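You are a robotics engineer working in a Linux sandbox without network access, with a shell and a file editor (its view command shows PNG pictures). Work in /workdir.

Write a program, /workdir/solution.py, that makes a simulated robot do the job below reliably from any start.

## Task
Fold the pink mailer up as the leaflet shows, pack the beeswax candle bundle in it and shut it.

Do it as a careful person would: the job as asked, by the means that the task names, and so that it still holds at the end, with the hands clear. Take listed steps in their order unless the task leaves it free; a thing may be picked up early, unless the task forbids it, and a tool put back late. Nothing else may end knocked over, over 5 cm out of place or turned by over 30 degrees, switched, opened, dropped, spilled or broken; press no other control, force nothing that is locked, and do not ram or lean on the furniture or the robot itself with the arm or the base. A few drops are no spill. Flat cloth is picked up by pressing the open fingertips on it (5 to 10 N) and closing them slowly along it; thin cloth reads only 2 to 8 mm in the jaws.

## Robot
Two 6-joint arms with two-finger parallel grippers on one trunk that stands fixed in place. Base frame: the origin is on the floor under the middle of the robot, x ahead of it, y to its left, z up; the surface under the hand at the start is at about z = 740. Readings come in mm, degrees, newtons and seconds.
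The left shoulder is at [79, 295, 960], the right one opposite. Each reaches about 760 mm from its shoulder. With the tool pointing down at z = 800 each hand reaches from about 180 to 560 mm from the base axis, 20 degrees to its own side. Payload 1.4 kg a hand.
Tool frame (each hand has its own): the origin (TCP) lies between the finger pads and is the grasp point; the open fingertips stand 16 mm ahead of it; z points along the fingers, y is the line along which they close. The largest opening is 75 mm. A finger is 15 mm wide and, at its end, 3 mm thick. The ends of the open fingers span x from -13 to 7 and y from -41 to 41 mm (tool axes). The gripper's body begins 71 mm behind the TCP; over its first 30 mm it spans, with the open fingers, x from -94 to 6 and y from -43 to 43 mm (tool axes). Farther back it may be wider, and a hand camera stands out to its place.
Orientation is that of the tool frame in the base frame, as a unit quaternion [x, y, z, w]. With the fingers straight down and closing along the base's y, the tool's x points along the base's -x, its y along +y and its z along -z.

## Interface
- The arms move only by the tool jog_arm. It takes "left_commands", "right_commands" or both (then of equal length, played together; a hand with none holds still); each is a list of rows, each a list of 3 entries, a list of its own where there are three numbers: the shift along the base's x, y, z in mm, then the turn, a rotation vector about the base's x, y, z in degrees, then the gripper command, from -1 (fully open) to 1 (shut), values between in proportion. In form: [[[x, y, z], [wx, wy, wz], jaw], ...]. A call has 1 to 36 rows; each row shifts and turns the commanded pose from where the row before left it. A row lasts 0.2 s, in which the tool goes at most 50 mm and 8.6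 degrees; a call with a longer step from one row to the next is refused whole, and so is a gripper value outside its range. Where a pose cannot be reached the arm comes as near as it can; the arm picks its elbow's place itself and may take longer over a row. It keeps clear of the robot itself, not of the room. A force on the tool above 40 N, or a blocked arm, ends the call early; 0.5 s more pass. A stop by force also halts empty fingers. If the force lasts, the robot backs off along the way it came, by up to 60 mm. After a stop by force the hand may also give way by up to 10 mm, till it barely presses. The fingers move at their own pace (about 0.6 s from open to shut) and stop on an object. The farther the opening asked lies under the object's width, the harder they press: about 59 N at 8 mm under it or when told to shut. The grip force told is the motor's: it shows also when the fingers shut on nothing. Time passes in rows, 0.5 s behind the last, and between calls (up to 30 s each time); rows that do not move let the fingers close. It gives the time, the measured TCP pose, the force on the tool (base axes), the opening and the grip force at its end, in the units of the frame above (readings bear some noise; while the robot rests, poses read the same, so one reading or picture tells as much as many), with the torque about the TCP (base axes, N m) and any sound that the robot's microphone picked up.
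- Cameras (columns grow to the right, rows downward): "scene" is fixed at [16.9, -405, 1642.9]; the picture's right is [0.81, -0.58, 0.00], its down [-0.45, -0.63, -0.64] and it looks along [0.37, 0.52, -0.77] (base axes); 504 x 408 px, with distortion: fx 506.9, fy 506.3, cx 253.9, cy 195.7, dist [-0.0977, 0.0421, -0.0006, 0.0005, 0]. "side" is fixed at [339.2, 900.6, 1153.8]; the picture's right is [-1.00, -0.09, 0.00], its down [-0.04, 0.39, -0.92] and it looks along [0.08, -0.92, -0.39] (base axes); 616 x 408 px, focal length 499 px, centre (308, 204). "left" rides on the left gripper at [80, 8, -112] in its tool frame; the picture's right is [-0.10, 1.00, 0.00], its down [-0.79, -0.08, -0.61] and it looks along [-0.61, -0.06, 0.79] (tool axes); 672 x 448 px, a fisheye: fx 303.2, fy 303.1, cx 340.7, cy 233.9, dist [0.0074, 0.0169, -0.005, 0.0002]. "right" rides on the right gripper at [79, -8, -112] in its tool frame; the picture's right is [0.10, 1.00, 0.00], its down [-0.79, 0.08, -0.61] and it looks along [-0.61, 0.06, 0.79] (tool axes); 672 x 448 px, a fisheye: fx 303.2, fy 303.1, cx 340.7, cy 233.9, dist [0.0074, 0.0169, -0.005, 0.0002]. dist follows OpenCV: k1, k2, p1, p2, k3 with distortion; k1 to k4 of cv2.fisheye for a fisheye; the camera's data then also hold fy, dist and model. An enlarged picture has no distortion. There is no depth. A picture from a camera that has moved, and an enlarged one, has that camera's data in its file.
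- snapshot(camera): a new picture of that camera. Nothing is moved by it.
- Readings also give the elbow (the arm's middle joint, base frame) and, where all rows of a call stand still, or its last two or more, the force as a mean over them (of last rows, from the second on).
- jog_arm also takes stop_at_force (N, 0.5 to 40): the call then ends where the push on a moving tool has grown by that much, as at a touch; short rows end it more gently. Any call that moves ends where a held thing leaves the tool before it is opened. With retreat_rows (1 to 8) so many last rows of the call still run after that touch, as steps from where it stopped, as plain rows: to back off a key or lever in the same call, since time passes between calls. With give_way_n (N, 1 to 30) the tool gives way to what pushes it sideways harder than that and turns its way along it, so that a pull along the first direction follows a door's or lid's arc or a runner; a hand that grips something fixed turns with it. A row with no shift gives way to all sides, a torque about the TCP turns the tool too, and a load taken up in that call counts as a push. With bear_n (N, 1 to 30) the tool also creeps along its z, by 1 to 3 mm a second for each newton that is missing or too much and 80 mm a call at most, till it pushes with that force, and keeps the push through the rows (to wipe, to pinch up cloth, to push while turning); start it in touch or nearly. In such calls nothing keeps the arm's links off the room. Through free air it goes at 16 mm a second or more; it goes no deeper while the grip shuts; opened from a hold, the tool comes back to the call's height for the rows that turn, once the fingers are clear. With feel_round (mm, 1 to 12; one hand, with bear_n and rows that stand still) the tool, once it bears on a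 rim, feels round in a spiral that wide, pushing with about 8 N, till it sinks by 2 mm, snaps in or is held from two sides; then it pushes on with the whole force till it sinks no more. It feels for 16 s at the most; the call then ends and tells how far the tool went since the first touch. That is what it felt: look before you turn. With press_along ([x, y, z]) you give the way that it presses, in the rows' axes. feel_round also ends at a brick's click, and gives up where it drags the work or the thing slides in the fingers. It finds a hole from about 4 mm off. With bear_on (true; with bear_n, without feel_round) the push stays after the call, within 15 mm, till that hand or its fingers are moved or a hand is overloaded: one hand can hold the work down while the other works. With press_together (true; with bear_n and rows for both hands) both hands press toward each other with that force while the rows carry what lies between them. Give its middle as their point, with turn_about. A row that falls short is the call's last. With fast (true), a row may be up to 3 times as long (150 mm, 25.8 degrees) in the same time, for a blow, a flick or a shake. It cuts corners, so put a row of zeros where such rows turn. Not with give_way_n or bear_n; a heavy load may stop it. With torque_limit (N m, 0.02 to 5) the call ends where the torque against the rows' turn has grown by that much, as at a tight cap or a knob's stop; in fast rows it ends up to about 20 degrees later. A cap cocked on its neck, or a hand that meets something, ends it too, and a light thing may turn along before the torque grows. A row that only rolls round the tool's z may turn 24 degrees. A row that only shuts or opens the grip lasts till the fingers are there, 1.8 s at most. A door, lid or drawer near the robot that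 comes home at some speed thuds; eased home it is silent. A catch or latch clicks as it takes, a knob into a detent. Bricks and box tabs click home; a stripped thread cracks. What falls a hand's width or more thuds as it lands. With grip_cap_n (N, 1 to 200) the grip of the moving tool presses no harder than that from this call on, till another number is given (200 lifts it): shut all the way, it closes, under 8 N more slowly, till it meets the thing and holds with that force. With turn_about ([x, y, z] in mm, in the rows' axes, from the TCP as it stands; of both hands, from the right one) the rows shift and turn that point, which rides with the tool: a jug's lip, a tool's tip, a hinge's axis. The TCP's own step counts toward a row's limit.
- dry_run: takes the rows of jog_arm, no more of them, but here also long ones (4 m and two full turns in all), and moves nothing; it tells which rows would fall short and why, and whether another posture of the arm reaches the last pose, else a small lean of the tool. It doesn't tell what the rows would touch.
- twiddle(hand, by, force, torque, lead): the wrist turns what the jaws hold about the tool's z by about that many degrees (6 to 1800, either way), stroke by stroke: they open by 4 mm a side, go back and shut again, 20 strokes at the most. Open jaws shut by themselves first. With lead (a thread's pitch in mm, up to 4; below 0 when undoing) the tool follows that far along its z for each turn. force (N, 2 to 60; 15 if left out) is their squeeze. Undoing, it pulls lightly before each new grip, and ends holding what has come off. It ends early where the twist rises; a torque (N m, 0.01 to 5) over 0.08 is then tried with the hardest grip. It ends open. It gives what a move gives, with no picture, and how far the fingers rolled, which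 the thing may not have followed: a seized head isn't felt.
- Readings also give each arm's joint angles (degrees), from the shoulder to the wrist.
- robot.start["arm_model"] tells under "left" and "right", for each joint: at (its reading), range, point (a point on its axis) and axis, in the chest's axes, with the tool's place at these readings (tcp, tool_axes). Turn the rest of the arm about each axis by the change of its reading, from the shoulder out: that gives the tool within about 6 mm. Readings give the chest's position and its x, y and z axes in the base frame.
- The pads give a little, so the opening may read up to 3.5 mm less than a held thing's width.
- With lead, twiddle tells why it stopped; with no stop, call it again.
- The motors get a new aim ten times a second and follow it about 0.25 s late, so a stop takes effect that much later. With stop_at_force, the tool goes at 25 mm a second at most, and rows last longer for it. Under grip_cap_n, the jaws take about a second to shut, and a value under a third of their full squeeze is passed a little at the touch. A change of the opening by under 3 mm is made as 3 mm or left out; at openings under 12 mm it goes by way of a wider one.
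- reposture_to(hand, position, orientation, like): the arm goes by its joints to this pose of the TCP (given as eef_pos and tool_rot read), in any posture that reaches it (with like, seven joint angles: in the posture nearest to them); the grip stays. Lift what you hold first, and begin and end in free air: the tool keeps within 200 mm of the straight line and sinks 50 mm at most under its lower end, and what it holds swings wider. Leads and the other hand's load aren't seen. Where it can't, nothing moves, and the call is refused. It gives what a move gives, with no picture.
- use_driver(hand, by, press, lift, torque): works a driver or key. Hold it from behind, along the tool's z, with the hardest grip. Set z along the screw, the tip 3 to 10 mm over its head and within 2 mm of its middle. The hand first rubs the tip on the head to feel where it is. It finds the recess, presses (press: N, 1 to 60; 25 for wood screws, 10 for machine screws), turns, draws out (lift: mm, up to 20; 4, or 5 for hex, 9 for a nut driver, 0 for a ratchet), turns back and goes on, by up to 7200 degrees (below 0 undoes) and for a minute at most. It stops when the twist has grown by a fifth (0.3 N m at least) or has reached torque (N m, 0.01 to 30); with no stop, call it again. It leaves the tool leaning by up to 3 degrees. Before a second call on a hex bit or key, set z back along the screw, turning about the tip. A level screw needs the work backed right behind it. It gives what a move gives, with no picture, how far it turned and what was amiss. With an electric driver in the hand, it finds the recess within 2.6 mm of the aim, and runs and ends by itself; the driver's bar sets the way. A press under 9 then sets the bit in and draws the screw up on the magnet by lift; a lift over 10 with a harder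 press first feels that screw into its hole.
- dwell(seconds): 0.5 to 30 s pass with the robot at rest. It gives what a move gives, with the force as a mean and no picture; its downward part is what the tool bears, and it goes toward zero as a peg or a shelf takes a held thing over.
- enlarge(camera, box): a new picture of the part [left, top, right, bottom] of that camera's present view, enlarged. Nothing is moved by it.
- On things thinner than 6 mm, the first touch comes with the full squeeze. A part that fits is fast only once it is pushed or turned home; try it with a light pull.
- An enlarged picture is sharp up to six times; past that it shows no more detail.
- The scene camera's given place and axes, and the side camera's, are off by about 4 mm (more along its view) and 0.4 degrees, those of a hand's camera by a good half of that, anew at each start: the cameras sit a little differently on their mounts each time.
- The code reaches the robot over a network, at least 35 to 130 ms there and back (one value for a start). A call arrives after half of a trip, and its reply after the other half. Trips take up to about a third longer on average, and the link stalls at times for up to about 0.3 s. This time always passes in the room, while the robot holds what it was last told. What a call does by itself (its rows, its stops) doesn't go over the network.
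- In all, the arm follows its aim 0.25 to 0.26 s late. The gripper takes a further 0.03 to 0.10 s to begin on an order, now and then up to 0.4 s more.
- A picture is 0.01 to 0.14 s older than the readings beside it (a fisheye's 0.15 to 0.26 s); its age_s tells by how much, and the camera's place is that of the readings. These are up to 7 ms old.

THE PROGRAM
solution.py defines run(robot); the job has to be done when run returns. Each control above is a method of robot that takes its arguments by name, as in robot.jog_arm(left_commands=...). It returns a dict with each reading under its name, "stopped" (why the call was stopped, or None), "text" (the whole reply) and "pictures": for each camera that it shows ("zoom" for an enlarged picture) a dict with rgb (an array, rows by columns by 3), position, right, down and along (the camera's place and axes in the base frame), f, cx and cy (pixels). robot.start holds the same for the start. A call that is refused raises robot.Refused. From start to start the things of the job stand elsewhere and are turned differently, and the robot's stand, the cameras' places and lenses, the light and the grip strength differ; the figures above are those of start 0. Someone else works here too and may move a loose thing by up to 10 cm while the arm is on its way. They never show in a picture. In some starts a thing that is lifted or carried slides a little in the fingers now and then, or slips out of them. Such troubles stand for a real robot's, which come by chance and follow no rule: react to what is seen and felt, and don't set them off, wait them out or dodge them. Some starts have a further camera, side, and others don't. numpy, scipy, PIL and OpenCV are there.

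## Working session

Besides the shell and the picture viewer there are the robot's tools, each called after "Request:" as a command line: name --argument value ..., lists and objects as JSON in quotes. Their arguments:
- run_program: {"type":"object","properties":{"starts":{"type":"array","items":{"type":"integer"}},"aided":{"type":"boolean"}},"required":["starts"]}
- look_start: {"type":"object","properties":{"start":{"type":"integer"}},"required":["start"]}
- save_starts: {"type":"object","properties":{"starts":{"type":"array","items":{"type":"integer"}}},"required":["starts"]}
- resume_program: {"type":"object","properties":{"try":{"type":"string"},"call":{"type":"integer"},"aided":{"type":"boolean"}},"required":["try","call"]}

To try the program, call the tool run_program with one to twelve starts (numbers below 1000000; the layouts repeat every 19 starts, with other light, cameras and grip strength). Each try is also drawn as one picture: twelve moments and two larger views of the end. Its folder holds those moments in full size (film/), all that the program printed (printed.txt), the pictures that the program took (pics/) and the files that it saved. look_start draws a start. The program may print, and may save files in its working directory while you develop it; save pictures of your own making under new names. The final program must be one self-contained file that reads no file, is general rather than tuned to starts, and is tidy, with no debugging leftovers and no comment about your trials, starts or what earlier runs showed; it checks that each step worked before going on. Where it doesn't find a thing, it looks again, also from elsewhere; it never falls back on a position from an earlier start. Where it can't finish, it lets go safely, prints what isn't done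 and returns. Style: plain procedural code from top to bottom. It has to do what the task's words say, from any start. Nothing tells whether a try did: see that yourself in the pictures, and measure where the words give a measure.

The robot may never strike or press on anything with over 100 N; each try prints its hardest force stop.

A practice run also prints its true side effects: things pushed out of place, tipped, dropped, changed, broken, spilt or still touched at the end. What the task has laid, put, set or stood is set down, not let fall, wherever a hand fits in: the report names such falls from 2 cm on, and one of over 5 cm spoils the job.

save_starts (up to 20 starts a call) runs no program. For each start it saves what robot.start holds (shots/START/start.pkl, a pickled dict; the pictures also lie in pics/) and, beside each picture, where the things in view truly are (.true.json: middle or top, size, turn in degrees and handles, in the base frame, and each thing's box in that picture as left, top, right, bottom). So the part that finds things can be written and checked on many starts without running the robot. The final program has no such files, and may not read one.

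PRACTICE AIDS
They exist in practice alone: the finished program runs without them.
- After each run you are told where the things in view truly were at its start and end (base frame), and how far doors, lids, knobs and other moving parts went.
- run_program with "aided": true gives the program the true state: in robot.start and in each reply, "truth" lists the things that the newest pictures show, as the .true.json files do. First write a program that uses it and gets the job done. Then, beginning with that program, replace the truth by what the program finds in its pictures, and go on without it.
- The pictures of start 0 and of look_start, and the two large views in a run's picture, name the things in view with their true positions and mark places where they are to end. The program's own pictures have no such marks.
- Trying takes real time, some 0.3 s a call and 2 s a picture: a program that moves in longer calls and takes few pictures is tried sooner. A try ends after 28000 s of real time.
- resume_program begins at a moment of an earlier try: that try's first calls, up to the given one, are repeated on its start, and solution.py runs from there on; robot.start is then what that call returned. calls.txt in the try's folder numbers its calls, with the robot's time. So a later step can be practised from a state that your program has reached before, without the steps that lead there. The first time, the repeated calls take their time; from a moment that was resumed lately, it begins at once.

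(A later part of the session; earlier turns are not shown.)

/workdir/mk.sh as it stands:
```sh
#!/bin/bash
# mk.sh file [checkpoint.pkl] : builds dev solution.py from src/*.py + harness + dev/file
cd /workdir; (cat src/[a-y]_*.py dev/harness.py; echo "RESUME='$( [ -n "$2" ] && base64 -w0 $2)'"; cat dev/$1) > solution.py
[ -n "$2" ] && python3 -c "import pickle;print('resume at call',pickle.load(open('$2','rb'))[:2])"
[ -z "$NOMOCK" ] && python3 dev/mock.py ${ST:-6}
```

Request:
run_program --starts '[6]' --aided true

```text
start 6: the program crashed; ended at 2 s after 2 calls; force stops 0; side effects: none; picture: runs/037_start6/film.png
truly, at the start (base frame, mm): pink mailer middle [323.0, 268.0, 741.0], turned -90.0 degrees; beeswax candle bundle middle [485.0, -208.0, 757.0], turned -54.0 degrees; pink mailer inside top [327.0, 268.0, 743.0], turned -90.0 degrees; pink mailer front wall middle [244.0, 267.0, 741.0], turned to 0.0 degrees (shut 90.0, open 0.0); pink mailer left front ear middle [244.0, 383.0, 741.0], turned to -0.0 degrees (shut 90.0, open 0.0); pink mailer left outer wall middle [322.0, 389.0, 741.0], turned to -0.0 degrees (shut 90.0, open 0.0); pink mailer back wall middle [403.0, 268.0, 741.0], turned to -0.0 degrees (shut 90.0, open 0.0); pink mailer right front ear middle [246.0, 151.0, 741.0], turned to -0.0 degrees (shut 90.0, open 0.0); pink mailer left wall top middle [322.0, 418.0, 741.0], turned to 0.0 degrees (shut 90.0, open 0.0); pink mailer right outer wall middle [324.0, 146.0, 741.0], turned to -0.0 degrees (shut 90.0, open 0.0); pink mailer left back ear middle [400.0, 384.0, 741.0], turned to 0.0 degrees (shut 90.0, open 0.0); pink mailer left inner wall middle [322.0, 446.0, 741.0], turned to 0.0 degrees (shut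 90.0, open 0.0); pink mailer right wall top middle [324.0, 117.0, 741.0], turned to 0.0 degrees (shut 90.0, open 0.0); pink mailer right back ear middle [402.0, 152.0, 741.0], turned to 0.0 degrees (shut 90.0, open 0.0); pink mailer right inner wall middle [324.0, 89.0, 741.0], turned to 0.0 degrees (shut 90.0, open 0.0); pink mailer lid middle [481.0, 269.0, 741.0], turned to -0.0 degrees (shut 90.0, open 0.0)
truly, at the end (base frame, mm): pink mailer middle [323.0, 268.0, 741.0], turned -90.0 degrees; beeswax candle bundle middle [485.0, -208.0, 757.0], turned -54.0 degrees; pink mailer inside top [327.0, 268.0, 743.0], turned -90.0 degrees; pink mailer front wall middle [244.0, 267.0, 741.0], turned to 0.0 degrees (shut 90.0, open 0.0); pink mailer left outer wall middle [322.0, 389.0, 741.0], turned to -0.0 degrees (shut 90.0, open 0.0); pink mailer left front ear middle [244.0, 383.0, 741.0], turned to -0.0 degrees (shut 90.0, open 0.0); pink mailer back wall middle [403.0, 268.0, 741.0], turned to -0.0 degrees (shut 90.0, open 0.0); pink mailer left wall top middle [322.0, 418.0, 741.0], turned to 0.0 degrees (shut 90.0, open 0.0); pink mailer left back ear middle [400.0, 384.0, 741.0], turned to 0.0 degrees (shut 90.0, open 0.0); pink mailer left inner wall middle [322.0, 446.0, 741.0], turned to 0.0 degrees (shut 90.0, open 0.0); pink mailer right outer wall middle [324.0, 146.0, 741.0], turned to -0.0 degrees (shut 90.0, open 0.0); pink mailer right front ear middle [246.0, 151.0, 741.0], turned to -0.0 degrees (shut 90.0, open 0.0); pink mailer lid middle [481.0, 269.0, 741.0], turned to -0.0 degrees (shut 90.0, open 0.0); pink mailer right back ear middle [402.0, 152.0, 741.0], turned to 0.0 degrees (shut 90.0, open 0.0); pink mailer right wall top middle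 [324.0, 117.0, 741.0], turned to 0.0 degrees (shut 90.0, open 0.0); pink mailer left lid wing middle [481.0, 372.0, 741.0], turned to 0.0 degrees (shut 90.0, open 0.0)
truly, parts that move: pink mailer front wall turns from 90 (shut) to 0 (open) degrees: 0 at the start, 0 to 0 on the way, 0 at the end; pink mailer left front ear turns from 90 (shut) to 0 (open) degrees: -0 at the start, -0 to -0 on the way, -0 at the end; pink mailer left outer wall turns from 90 (shut) to 0 (open) degrees: -0 at the start, -0 to -0 on the way, -0 at the end; pink mailer back wall turns from 90 (shut) to 0 (open) degrees: -0 at the start, -0 to -0 on the way, -0 at the end; pink mailer right front ear turns from 90 (shut) to 0 (open) degrees: -0 at the start, -0 to -0 on the way, -0 at the end; pink mailer left wall top turns from 90 (shut) to 0 (open) degrees: 0 at the start, 0 to 0 on the way, 0 at the end; pink mailer right outer wall turns from 90 (shut) to 0 (open) degrees: -0 at the start, -0 to -0 on the way, -0 at the end; pink mailer left back ear turns from 90 (shut) to 0 (open) degrees: 0 at the start, 0 to 0 on the way, 0 at the end
Traceback (most recent call last):
  File "solution.py", line 582, in run
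    def run(robot): stages(robot,cal_left,place,cal_right,pinches,front,lid)
                    ~~~~~~^^^^^^^^^^^^^^^^^^^^^^^^^^^^^^^^^^^^^^^^^^^^^^^^^^
  File "solution.py", line 526, in stages
    S['stage']=f.__name__;f()
                          ~^^
  File "solution.py", line 537, in cal_left
    set_box(323,268,-89.62);views('left',1)
                            ~~~~~^^^^^^^^^^
  File "solution.py", line 534, in views
    move({h:[at(side,(u,v,z),roll,(lu,lv),75)]},rest=2,free=True);observe(h)
                                                                  ~~~~~~~^^^
  File "solution.py", line 395, in observe
    pic=S['robot'].snapshot(camera=h)['pictures'][h];f=fit_cam(pic,from_box((0,0,2.6)),BOX['yaw'])
        ~~~~~~~~~~~~~~~~~~~^^^^^^^^^^
  File "solution.py", line 484, in g
    s.n+=1;r=f(**a);note_truth(r)
                    ~~~~~~~~~~^^^
  File "solution.py", line 477, in note_truth
    elif 'now' in t: T[TRUE[n[12:]]]=t['now'];S.setdefault('seen',{})[TRUE[n[12:]]]=r['clock']
                                                                                    ~^^^^^^^^^
KeyError: 'clock'
```

```bash
cd /workdir; sed -i "s/=r\['clock'\]$/=r.get('clock',S['reading']['clock']+.01)/" dev/harness.py; grep -n "'seen'" dev/harness.py | cut -c1-150; NOMOCK=1 ./mk.sh s1.py
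```

```text
14:        elif 'now' in t: T[TRUE[n[12:]]]=t['now'];S.setdefault('seen',{})[TRUE[n[12:]]]=r.get('clock',S['reading']['clock']+.01)
30:    T=S.get('true',{});now=max(S.get('seen',{0:0}).values())
31:    o=' '.join(f"{''.join(w[0] for w in k.split())+('' if ' ' in k else k[1])}={v:.0f}{'' if S['seen'][k]==now else '?'}" for k,v in T.items() if k
```

Request:
run_program --starts '[6]' --aided true

```text
start 6: the program crashed; ended at 87 s after 47 calls; force stops 0; side effects: none; picture: runs/038_start6/film.png
truly, at the start (base frame, mm): pink mailer middle [323.0, 268.0, 741.0], turned -90.0 degrees; beeswax candle bundle middle [485.0, -208.0, 757.0], turned -54.0 degrees; pink mailer inside top [327.0, 268.0, 743.0], turned -90.0 degrees; pink mailer front wall middle [244.0, 267.0, 741.0], turned to 0.0 degrees (shut 90.0, open 0.0); pink mailer left front ear middle [244.0, 383.0, 741.0], turned to -0.0 degrees (shut 90.0, open 0.0); pink mailer left outer wall middle [322.0, 389.0, 741.0], turned to -0.0 degrees (shut 90.0, open 0.0); pink mailer back wall middle [403.0, 268.0, 741.0], turned to -0.0 degrees (shut 90.0, open 0.0); pink mailer right front ear middle [246.0, 151.0, 741.0], turned to -0.0 degrees (shut 90.0, open 0.0); pink mailer left wall top middle [322.0, 418.0, 741.0], turned to 0.0 degrees (shut 90.0, open 0.0); pink mailer right outer wall middle [324.0, 146.0, 741.0], turned to -0.0 degrees (shut 90.0, open 0.0); pink mailer left back ear middle [400.0, 384.0, 741.0], turned to 0.0 degrees (shut 90.0, open 0.0); pink mailer left inner wall middle [322.0, 446.0, 741.0], turned to 0.0 degrees (shut 90.0, open 0.0); pink mailer right wall top middle [324.0, 117.0, 741.0], turned to 0.0 degrees (shut 90.0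, open 0.0); pink mailer right back ear middle [402.0, 152.0, 741.0], turned to 0.0 degrees (shut 90.0, open 0.0); pink mailer right inner wall middle [324.0, 89.0, 741.0], turned to 0.0 degrees (shut 90.0, open 0.0); pink mailer lid middle [481.0, 269.0, 741.0], turned to -0.0 degrees (shut 90.0, open 0.0)
truly, at the end (base frame, mm): pink mailer middle [256.0, 92.0, 742.0], turned -17.0 degrees; beeswax candle bundle middle [485.0, -208.0, 757.0], turned -54.0 degrees; pink mailer inside top [257.0, 96.0, 743.0], turned -17.0 degrees; pink mailer front wall middle [232.0, 16.0, 742.0], turned to 0.3 degrees (shut 90.0, open 0.0); pink mailer right front ear middle [343.0, -18.0, 742.0], turned to 0.2 degrees (shut 90.0, open 0.0); pink mailer right outer wall middle [372.0, 55.0, 742.0], turned to 0.0 degrees (shut 90.0, open 0.0); pink mailer left front ear middle [122.0, 52.0, 742.0], turned to 0.3 degrees (shut 90.0, open 0.0); pink mailer right wall top middle [399.0, 47.0, 742.0], turned to 0.0 degrees (shut 90.0, open 0.0); pink mailer back wall middle [280.0, 168.0, 742.0], turned to -0.0 degrees (shut 90.0, open 0.0); pink mailer left outer wall middle [140.0, 128.0, 741.0], turned to -0.2 degrees (shut 90.0, open 0.0); pink mailer right inner wall middle [426.0, 38.0, 742.0], turned to 0.0 degrees (shut 90.0, open 0.0); pink mailer right back ear middle [390.0, 132.0, 742.0], turned to 0.3 degrees (shut 90.0, open 0.0); pink mailer left wall top middle [113.0, 137.0, 741.0], turned to 0.0 degrees (shut 90.0, open 0.0); pink mailer left back ear middle [169.0, 201.0, 742.0], turned to 0.7 degrees (shut 90.0, open 0.0); pink mailer left inner wall middle [86.0, 145.0, 741.0], turned to 0.0 degrees (shut 90.0, open 0.0); pink mailer lid middle [303.0, 242.0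, 742.0], turned to 0.0 degrees (shut 90.0, open 0.0)
truly, parts that move: pink mailer front wall turns from 90 (shut) to 0 (open) degrees: 0 at the start, 0 to 0.3 on the way, 0.3 at the end; pink mailer left front ear turns from 90 (shut) to 0 (open) degrees: -0 at the start, -0 to 0.4 on the way, 0.3 at the end; pink mailer left outer wall turns from 90 (shut) to 0 (open) degrees: -0 at the start, -0.3 to 0.2 on the way, -0.2 at the end; pink mailer back wall turns from 90 (shut) to 0 (open) degrees: -0 at the start, -0 to -0 on the way, -0 at the end; pink mailer right front ear turns from 90 (shut) to 0 (open) degrees: -0 at the start, -0 to 0.2 on the way, 0.2 at the end; pink mailer left wall top turns from 90 (shut) to 0 (open) degrees: 0 at the start, 0 to 0 on the way, 0 at the end; pink mailer right outer wall turns from 90 (shut) to 0 (open) degrees: -0 at the start, -0 to 0.1 on the way, 0 at the end; pink mailer left back ear turns from 90 (shut) to 0 (open) degrees: 0 at the start, 0 to 0.7 on the way, 0.7 at the end
cal left 4 [ 0.4 -0.2  1.  -0.6  1.2 -1.6 -3.9  0.2  1.3 -0.2  0.1  0.   2.3 -0.6 -0.2] res 0.58
== cal_left call 8
e[-12.2  17.1   1.7] r4 F[-4.  9. 20.] w74 g0
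[24] dragged:  | box [18. 71.  1.] -70
box (318.0, 129.0, 742.0, -70.0, 0)
e[-16.7  13.1  -4.3] r4 F[ 7.  0. 12.] w75 g0
[36] dragged:  | box [-43.  34.   2.] -18
box (257.0, 93.0, 742.0, -18.0, 0)
e[-8.4 12.5 -3.4] r3 F[ 7.  0. 11.] w75 g0
[46] dragged:  | box [-44.  32.   2.] -17
box (256.0, 92.0, 742.0, -17.0, 0)
== place call 26
cal left 4 [ 0.1  0.5  0.4 -0.7  1.8 -1.4 -2.5 -1.   1.4 -0.1  0.1  0.  -0.7 -1.  -0.7] res 1.14
cal right 4 [ 0.3 -0.2  0.9 -2.3  1.9  2.4 -0.7  0.9  0.7  0.1  0.1  0.  -6.2  0.3 -0.6] res 0.85
== cal_right call 44
  !! 86.7 ["left hand out of reach, approached as far as the arm can: row 4 (row 4: the arm would meet the robot's body; short by 9.0 mm and 0.0 degrees)"]
Traceback (most recent call last):
  File "solution.py", line 582, in run
    def run(robot): stages(robot,cal_left,place,cal_right,pinches,front,lid)
                    ~~~~~~^^^^^^^^^^^^^^^^^^^^^^^^^^^^^^^^^^^^^^^^^^^^^^^^^^
  File "solution.py", line 526, in stages
    S['stage']=f.__name__;f()
                          ~^^
  File "solution.py", line 558, in pinches
    pinch_up('left',1,(25,-54),(0,-1),51.4,0,38);show('front','left')
    ~~~~~~~~^^^^^^^^^^^^^^^^^^^^^^^^^^^^^^^^^^^^
  File "solution.py", line 437, in pinch_up
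    move({hand: [grip(-2, 75, inset, 3, 0), grip(-2, 75, inset, 1, 25, 0.6)]}, step=3)
    ~~~~^^^^^^^^^^^^^^^^^^^^^^^^^^^^^^^^^^^^^^^^^^^^^^^^^^^^^^^^^^^^^^^^^^^^^^^^^^^^^^
  File "solution.py", line 289, in move
    raise Trouble(f"a move was stopped: {reading['stopped'] or 'out of reach'}")
<run_path>.Trouble: a move was stopped: out of reach
```

```bash
cd /workdir; ls; wc -l src/*.py dev/*.py; cat mk.sh
```

```text
dev
geo.py
m.png
mk.sh
mont.py
ov.py
ov0.png
ov10.png
pics
rect.py
rect_raw.png
rect_uv.npy
runs
shots
solution.py
src
start0
  127 src/a_model.py
  208 src/b_arm.py
   72 src/c_vision.py
   56 src/d_steps.py
   20 dev/an1.py
   38 dev/an2.py
   17 dev/an3.py
   12 dev/an4.py
   17 dev/an5.py
   22 dev/e1.py
   17 dev/e10.py
   16 dev/e11.py
   15 dev/e12.py
   32 dev/e13.py
   29 dev/e2.py
   16 dev/e3.py
   26 dev/e4.py
   26 dev/e5.py
   20 dev/e6.py
   22 dev/e7.py
   26 dev/e8.py
   21 dev/e9.py
   26 dev/e9b.py
   37 dev/exp_cal.py
   66 dev/harness.py
   42 dev/kin.py
  154 dev/lib1.py
   89 dev/mock.py
   52 dev/s1.py
   16 dev/top.py
   57 dev/vis0.py
 1394 total
#!/bin/bash
# mk.sh file [checkpoint.pkl] : builds dev solution.py from src/*.py + harness + dev/file
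cd /workdir; (cat src/[a-y]_*.py dev/harness.py; echo "RESUME='$( [ -n "$2" ] && base64 -w0 $2)'"; cat dev/$1) > solution.py
[ -n "$2" ] && python3 -c "import pickle;print('resume at call',pickle.load(open('$2','rb'))[:2])"
[ -z "$NOMOCK" ] && python3 dev/mock.py ${ST:-6}
```

```bash
cd /workdir; cat src/a_model.py src/b_arm.py
```

```text
import cv2
import numpy as np
from scipy.optimize import least_squares
from scipy.spatial.transform import Rotation

TABLE = 740.0
CARD = 2.6
JOINTS = [0, 1, 3, 4, 5, 6]
STIFFNESS = np.array([80, 80, 80, 11.5, 10, 10])
TIP = np.array([0, 0, 16.0])
UP = np.array([0, 0, 1.0])
DOWN = np.diag([-1.0, 1, -1])

S = {}
ARM = {}
BOX = {}


class Trouble(Exception):
    """A step that could not be done."""


# ---------------------------------------------------------------- rotations

def cross(a, b):
    return np.array([a[1] * b[2] - a[2] * b[1], a[2] * b[0] - a[0] * b[2], a[0] * b[1] - a[1] * b[0]])


def about(axis, radians):
    x, y, z = axis
    k = np.array([[0, -z, y], [z, 0, -x], [-y, x, 0]])
    return np.eye(3) + np.sin(radians) * k + (1 - np.cos(radians)) * k @ k


def yawed(degrees):
    return about(UP, np.radians(degrees))


def turned(vector):
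    return Rotation.from_rotvec(np.radians(vector)).as_matrix()


def turn_of(matrix):
    return np.degrees(Rotation.from_matrix(matrix).as_rotvec())


def angle_about(axis, a, b):
    return np.arctan2(axis @ cross(a, b), a @ b - (a @ axis) * (b @ axis))


def wrap(degrees):
    return (degrees + 180) % 360 - 180


def cos(degrees):
    return np.cos(np.radians(degrees))


def sin(degrees):
    return np.sin(np.radians(degrees))


# ---------------------------------------------------------------- the mailer

def both_halves(half):
    return half + [(-u, v) for u, v in half[::-1]]


def build_panels():
    """Each panel's parent, crease (a point and the way out from it) and outline in the flat blank."""
    ear = [(92.4, 57.4), (139.3, 57.4), (143.2, 61.4), (143.2, 87.3), (118.3, 101.6), (92.4, 103.6)]
    inner = [(153.7, 51.7), (203.7, 48.7), (203.7, 41), (206.7, 37), (206.7, 20), (203.7, 17)]
    wing = [(84.6, 108.7), (91.5, 109.7), (97.5, 113), (105.5, 119.5), (113.5, 129.6), (120.5, 141),
            (127.2, 153), (127.2, 189.7), (84.6, 204.3)]
    table = {
        "base": (None, (0, 0), (0, 1), both_halves([(95.7, -54), (95.7, 54)])),
        "front": ("base", (0, -54), (0, -1),
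                  both_halves([(4, -95.2), (9.5, -100), (11, -105.4), (93.6, -105.4), (93.6, -54)])),
        "back": ("base", (0, 54), (0, 1), both_halves([(93.6, 54), (93.6, 104.9)])),
        "lid": ("back", (0, 104.9), (0, 1), both_halves([(85.7, 104.9), (85.7, 209.7)])),
        "tuck": ("lid", (0, 209.7), (0, 1),
                 both_halves([(80.4, 209.7), (80.4, 234), (78.6, 242.5), (74, 249.7), (66.8, 254.3), (58.4, 256)]))}
    for side, k in (("left", -1), ("right", 1)):
        for name, parent, crease, outline in (
                ("front ear", "front", 92.4, [(u, -v) for u, v in ear]),
                ("back ear", "back", 92.4, ear),
                ("wing", "lid", 84.6, wing),
                ("outer", "base", 95.7, [(95.7, -55.9), (146.7, -55.9), (146.7, 55.9), (95.7, 55.9)]),
                ("top", side + " outer", 146.7, [(146.7, -51.7), (153.7, -51.7), (153.7, 51.7), (146.7, 51.7)]),
                ("inner", side + " top", 153.7, inner + [(u, -v) for u, v in inner[::-1]])):
            table[side + " " + name] = (parent, (k * crease, 0), (k, 0), [(k * u, v) for u, v in outline])
    panels = {}
    for name, (parent, crease, out, outline) in table.items():
        outline = np.array(outline, float)
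        if cv2.contourArea(outline.astype("f4"), oriented=True) < 0:
            outline = outline[::-1]
        panels[name] = dict(parent=parent, crease=np.array([*crease, CARD / 2]),
                            axis=cross((*out, 0), UP), outline=outline)
    return panels


PANELS = build_panels()


def panel_places(folds):
    """For each panel the turn and shift that carry it from the flat blank to its folded place."""
    places = {"base": (np.eye(3), np.zeros(3))}
    for name, panel in PANELS.items():
        if panel["parent"]:
            turn, shift = places[panel["parent"]]
            fold = about(panel["axis"], np.radians(folds[name]))
            places[name] = (turn @ fold, shift + turn @ (panel["crease"] - fold @ panel["crease"]))
    return places


def set_box(x, y, yaw):
    BOX.update(centre=np.array([x, y, TABLE]), yaw=wrap(yaw), axes=yawed(yaw))


def from_box(point):
    return BOX["centre"] + np.asarray(point, float) @ BOX["axes"].T


def to_box(point):
    return (point - BOX["centre"]) @ BOX["axes"]


# ---------------------------------------------------------------- the arms

def read_pose(reading, hand):
    return np.array(reading[hand + "_eef_pos"]), Rotation.from_quat(reading[hand + "_tool_rot"]).as_matrix()


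def read_joints(reading, hand):
    return np.radians(reading[hand + "_joint angles"])[JOINTS]


def read_chain(start, hand):
    model = start["arm_model"][hand]
    chest, origin = np.array(start["chest axes"]).T, np.array(start["chest position"])
    axes = np.array(model["axis"])[JOINTS] @ chest.T
    axes /= np.linalg.norm(axes, axis=1)[:, None]
    points = np.array(model["point"])[JOINTS] @ chest.T + origin
    return dict(at=np.radians(model["at"])[JOINTS], range=np.radians(model["range"])[JOINTS], points=points,
                axes=axes, wrist=points[5] + axes[5] * ((points[4] - points[5]) @ axes[5]),
                tcp=chest @ np.array(model["tcp"]) + origin,
                tool=Rotation.from_matrix(chest @ np.array(model["tool_axes"]).T).as_matrix())


def forward(chain, q):
    """The TCP, the tool's axes, the Jacobian and a point on each joint's axis."""
    turn, shift, points, axes = np.eye(3), np.zeros(3), [], []
    for point, axis, angle in zip(chain["points"], chain["axes"], q - chain["at"]):
        points.append(turn @ point + shift)
        axes.append(turn @ axis)
        step = about(axis, angle)
        turn, shift = turn @ step, shift + turn @ (point - step @ point)
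    tcp, points, axes = turn @ chain["tcp"] + shift, np.array(points), np.array(axes)
    return tcp, turn @ chain["tool"], np.vstack([np.cross(axes, tcp - points).T, axes.T]), points


def inverse(chain, tcp, tool):
    """The joint angles for a pose, elbow up, or None beyond the arm's length."""
    axes, points = chain["axes"], chain["points"]
    turn = tool @ chain["tool"].T
    wrist = tcp + turn @ (chain["wrist"] - chain["tcp"])
    swing = angle_about(axes[0], chain["wrist"] - points[0], wrist - points[0])
    undo = about(axes[0], -swing)
    turn, wrist = undo @ turn, undo @ (wrist - points[0]) + points[0]
    along = turn @ axes[5]
    sway = np.sign(axes[1] @ cross(axes[4], axes[5])) * (
        np.arcsin(np.clip(axes[1] @ along, -1, 1)) - np.arcsin(axes[1] @ axes[5]))
    swayed = about(axes[4], sway)
    pitch = angle_about(axes[1], swayed @ axes[5], along)
    pitched = about(axes[1], pitch)
    roll = angle_about(axes[5], axes[4], (pitched @ swayed).T @ turn @ axes[4])
    span = wrist - pitched @ (chain["wrist"] - points[3]) - points[1]
    upper, lower = points[2] - points[1], points[3] - points[2]
    bend = (span @ span - upper @ upper - lower @ lower) / (2 * np.linalg.norm(upper) * np.linalg.norm(lower))
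    if abs(bend) > 1:
        return None
    elbow = np.arccos(bend) - angle_about(axes[1], upper, lower)
    shoulder = angle_about(axes[1], upper + about(axes[1], elbow) @ lower, span)
    q = chain["at"] + [swing, shoulder, elbow, pitch - shoulder - elbow, sway, roll]
    middle = chain["range"].mean(1)
    return (q - middle + np.pi) % (2 * np.pi) - np.pi + middle


def start_arms():
    for hand in ("left", "right"):
        reading = S["reading"]
        ARM[hand] = dict(chain=read_chain(reading, hand), command=read_pose(reading, hand),
                         q=read_joints(reading, hand), gap=75.0, push=np.zeros(6), heading=np.zeros(6),
                         drag=np.zeros(6), sag=np.zeros(6), offset=np.zeros(6), shift=np.zeros(3),
                         mount=np.zeros(6), sightings=[])


def fingertips(hand, q):
    arm = ARM[hand]
    tcp, tool = forward(arm["chain"], q + arm["offset"])[:2]
    return tcp + arm["shift"] + tool @ TIP, tool


def measured(hand):
    return fingertips(hand, read_joints(S["reading"], hand))


def pose(tip, tool, gap=None, push=None):
    """A pose of the point between the fingertips, with the opening and the force and torque to exert there."""
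    return dict(tip=np.array(tip, float), tool=tool, gap=gap, push=np.zeros(6) if push is None else push)


def aimed(hand):
    arm = ARM[hand]
    return pose(*fingertips(hand, arm["q"]), arm["gap"], arm["push"])


def joints_for(hand, goal, spare=1.5):
    arm = ARM[hand]
    q = inverse(arm["chain"], goal["tip"] - arm["shift"] - goal["tool"] @ TIP, goal["tool"])
    if q is None:
        return None
    q = q - arm["offset"]
    low, high = arm["chain"]["range"].T
    return q if np.degrees(np.minimum(q - low, high - q).min()) > spare else None


def lead_of(arm):
    """How far the joints' command has to lead to make up for friction, sag and the wanted push."""
    tcp, tool, jacobian, points = forward(arm["chain"], arm["q"])
    weight = np.zeros(6)
    for joint, place, mass in ((1, points[1:3].mean(0), 1.5), (2, points[2:4].mean(0), 1.0), (3, points[4], 0.45),
                               (4, points[5], 0.4), (5, tcp + tool @ [-44, 0, -110], 0.7)):
        weight[:joint + 1] += (jacobian[3:].T * np.cross(place - points, -0.00981 * mass * UP)).sum(1)[:joint + 1]
    friction = np.array([0.33, 0.55, 0.1, 1, 1, 0.9]) + np.array([0, 0.11, 0.175, 0.05, 0, 0]) * abs(weight)
    sag = arm["sag"] - np.array([0, 0.03, 0.04, 0.15, 0.25, 0]) * weight
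    force, torque = arm["push"][:3], arm["push"][3:] + cross(tool @ TIP, arm["push"][:3])
    return (np.radians((friction + arm["drag"]) * arm["heading"] + sag)
            + jacobian.T @ np.r_[force, torque] / 1000 / STIFFNESS)


def row_to(hand, goal):
    arm = ARM[hand]
    q = joints_for(hand, goal)
    if q is None:
        raise Trouble(f"the {hand} hand cannot reach {goal['tip'].round()}")
    arm["heading"] = np.clip(arm["heading"] + np.degrees(q - arm["q"]) * [12, 4, 5, 5, 5, 5], -1, 1)
    arm.update(q=q, push=goal["push"], gap=goal["gap"])
    tcp, tool = forward(arm["chain"], q + lead_of(arm))[:2]
    last_tcp, last_tool = arm["command"]
    shift, turn = tcp - last_tcp, turn_of(tool @ last_tool.T)
    excess = max(1, np.linalg.norm(shift) / 49, np.linalg.norm(turn) / 8.5)
    shift, turn = shift / excess, turn / excess
    arm["command"] = (last_tcp + shift, turned(turn) @ last_tool)
    return [shift.tolist(), turn.tolist(), float(np.clip(1 - goal["gap"] / 37.5, -1, 1))]


def in_steps(hand, goals, step, swivel):
    """The poses, one a row, on straight lines through the goals."""
    last, steps = aimed(hand), []
    for goal in goals:
        turn = turn_of(goal["tool"] @ last["tool"].T)
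        gap = last["gap"] if goal["gap"] is None else goal["gap"]
        count = 1 + int(max(np.linalg.norm(goal["tip"] - last["tip"]) / step, np.linalg.norm(turn) / swivel,
                            np.linalg.norm((goal["push"] - last["push"])[:3]) / 5))
        for part in np.arange(1, count + 1) / count:
            steps.append(pose(last["tip"] + part * (goal["tip"] - last["tip"]), turned(part * turn) @ last["tool"],
                              gap, last["push"] + part * (goal["push"] - last["push"])))
        last = steps[-1]
    return steps


def move(ways, step=30, swivel=7, rest=1, free=False):
    """Takes the hands through their lists of poses together; in free air it learns the joints' lag."""
    steps = {hand: in_steps(hand, goals, step, swivel) for hand, goals in ways.items()}
    count = max(map(len, steps.values())) + rest
    for hand, goals in steps.items():
        for goal in goals:
            if joints_for(hand, goal) is None:
                raise Trouble(f"the {hand} hand cannot reach {goal['tip'].round()}")
    for first in range(0, count, 36):
        rows = {hand + "_commands": [row_to(hand, goals[min(k, len(goals) - 1)])
                                     for k in range(first, min(first + 36, count))]
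                for hand, goals in steps.items()}
        reading = S["reading"] = S["robot"].jog_arm(**rows)
        if reading["stopped"] or "out of reach" in reading["text"]:
            for hand in ways:
                ARM[hand].update(command=read_pose(reading, hand), q=read_joints(reading, hand), push=np.zeros(6))
            raise Trouble(f"a move was stopped: {reading['stopped'] or 'out of reach'}")
    if free:
        for hand in ways:
            arm = ARM[hand]
            lag = np.clip(np.degrees(arm["q"] - read_joints(reading, hand)), -0.8, 0.8) * (abs(arm["heading"]) > 0.99)
            arm["drag"] += 0.25 * lag * arm["heading"]
            arm["sag"] += 0.15 * lag


def opening(hand):
    return S["reading"][hand + "_gripper_width"]


def raised(hand, height, gap=None):
    """The hand's pose without its push and higher by so much."""
    now = aimed(hand)
    return pose(now["tip"] + height * UP, now["tool"], gap)


def other(hand):
    return "right" if hand == "left" else "left"


def sign(hand):
    return 1 if hand == "left" else -1


def at(side, point, roll, lean=(0, 0), gap=0.0, finger=None, push=(0, 0, 0), share=1.0):
    """A pose in the mailer's axes, mirrored in u where side is -1.

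    roll is the way that the fingers' slanted edges face, lean the way that the wrist leans in degrees.
    With finger, a direction, the point and share of the push are those of the fingertip on that side.
    """
    flip = np.array([side, 1, 1])
    tilt = turned(cross(UP, np.array([*lean, 0]) * flip))
    tool = BOX["axes"] @ tilt @ yawed(90 + side * (roll - 90)) @ DOWN
    reach = np.zeros(3)
    if finger is not None:
        reach = tool[:, 1] * gap / 2 * np.sign(tool[:, 1] @ BOX["axes"] @ (np.array([*finger, 0]) * flip))
    force = BOX["axes"] @ (np.array(push) * flip)
    return pose(from_box(np.array(point) * flip) - reach, tool, gap, np.r_[force, cross(reach * share, force)])


def parked(hand):
    return pose((270, sign(hand) * 400, 950), yawed(sign(hand) * 10) @ DOWN)
```

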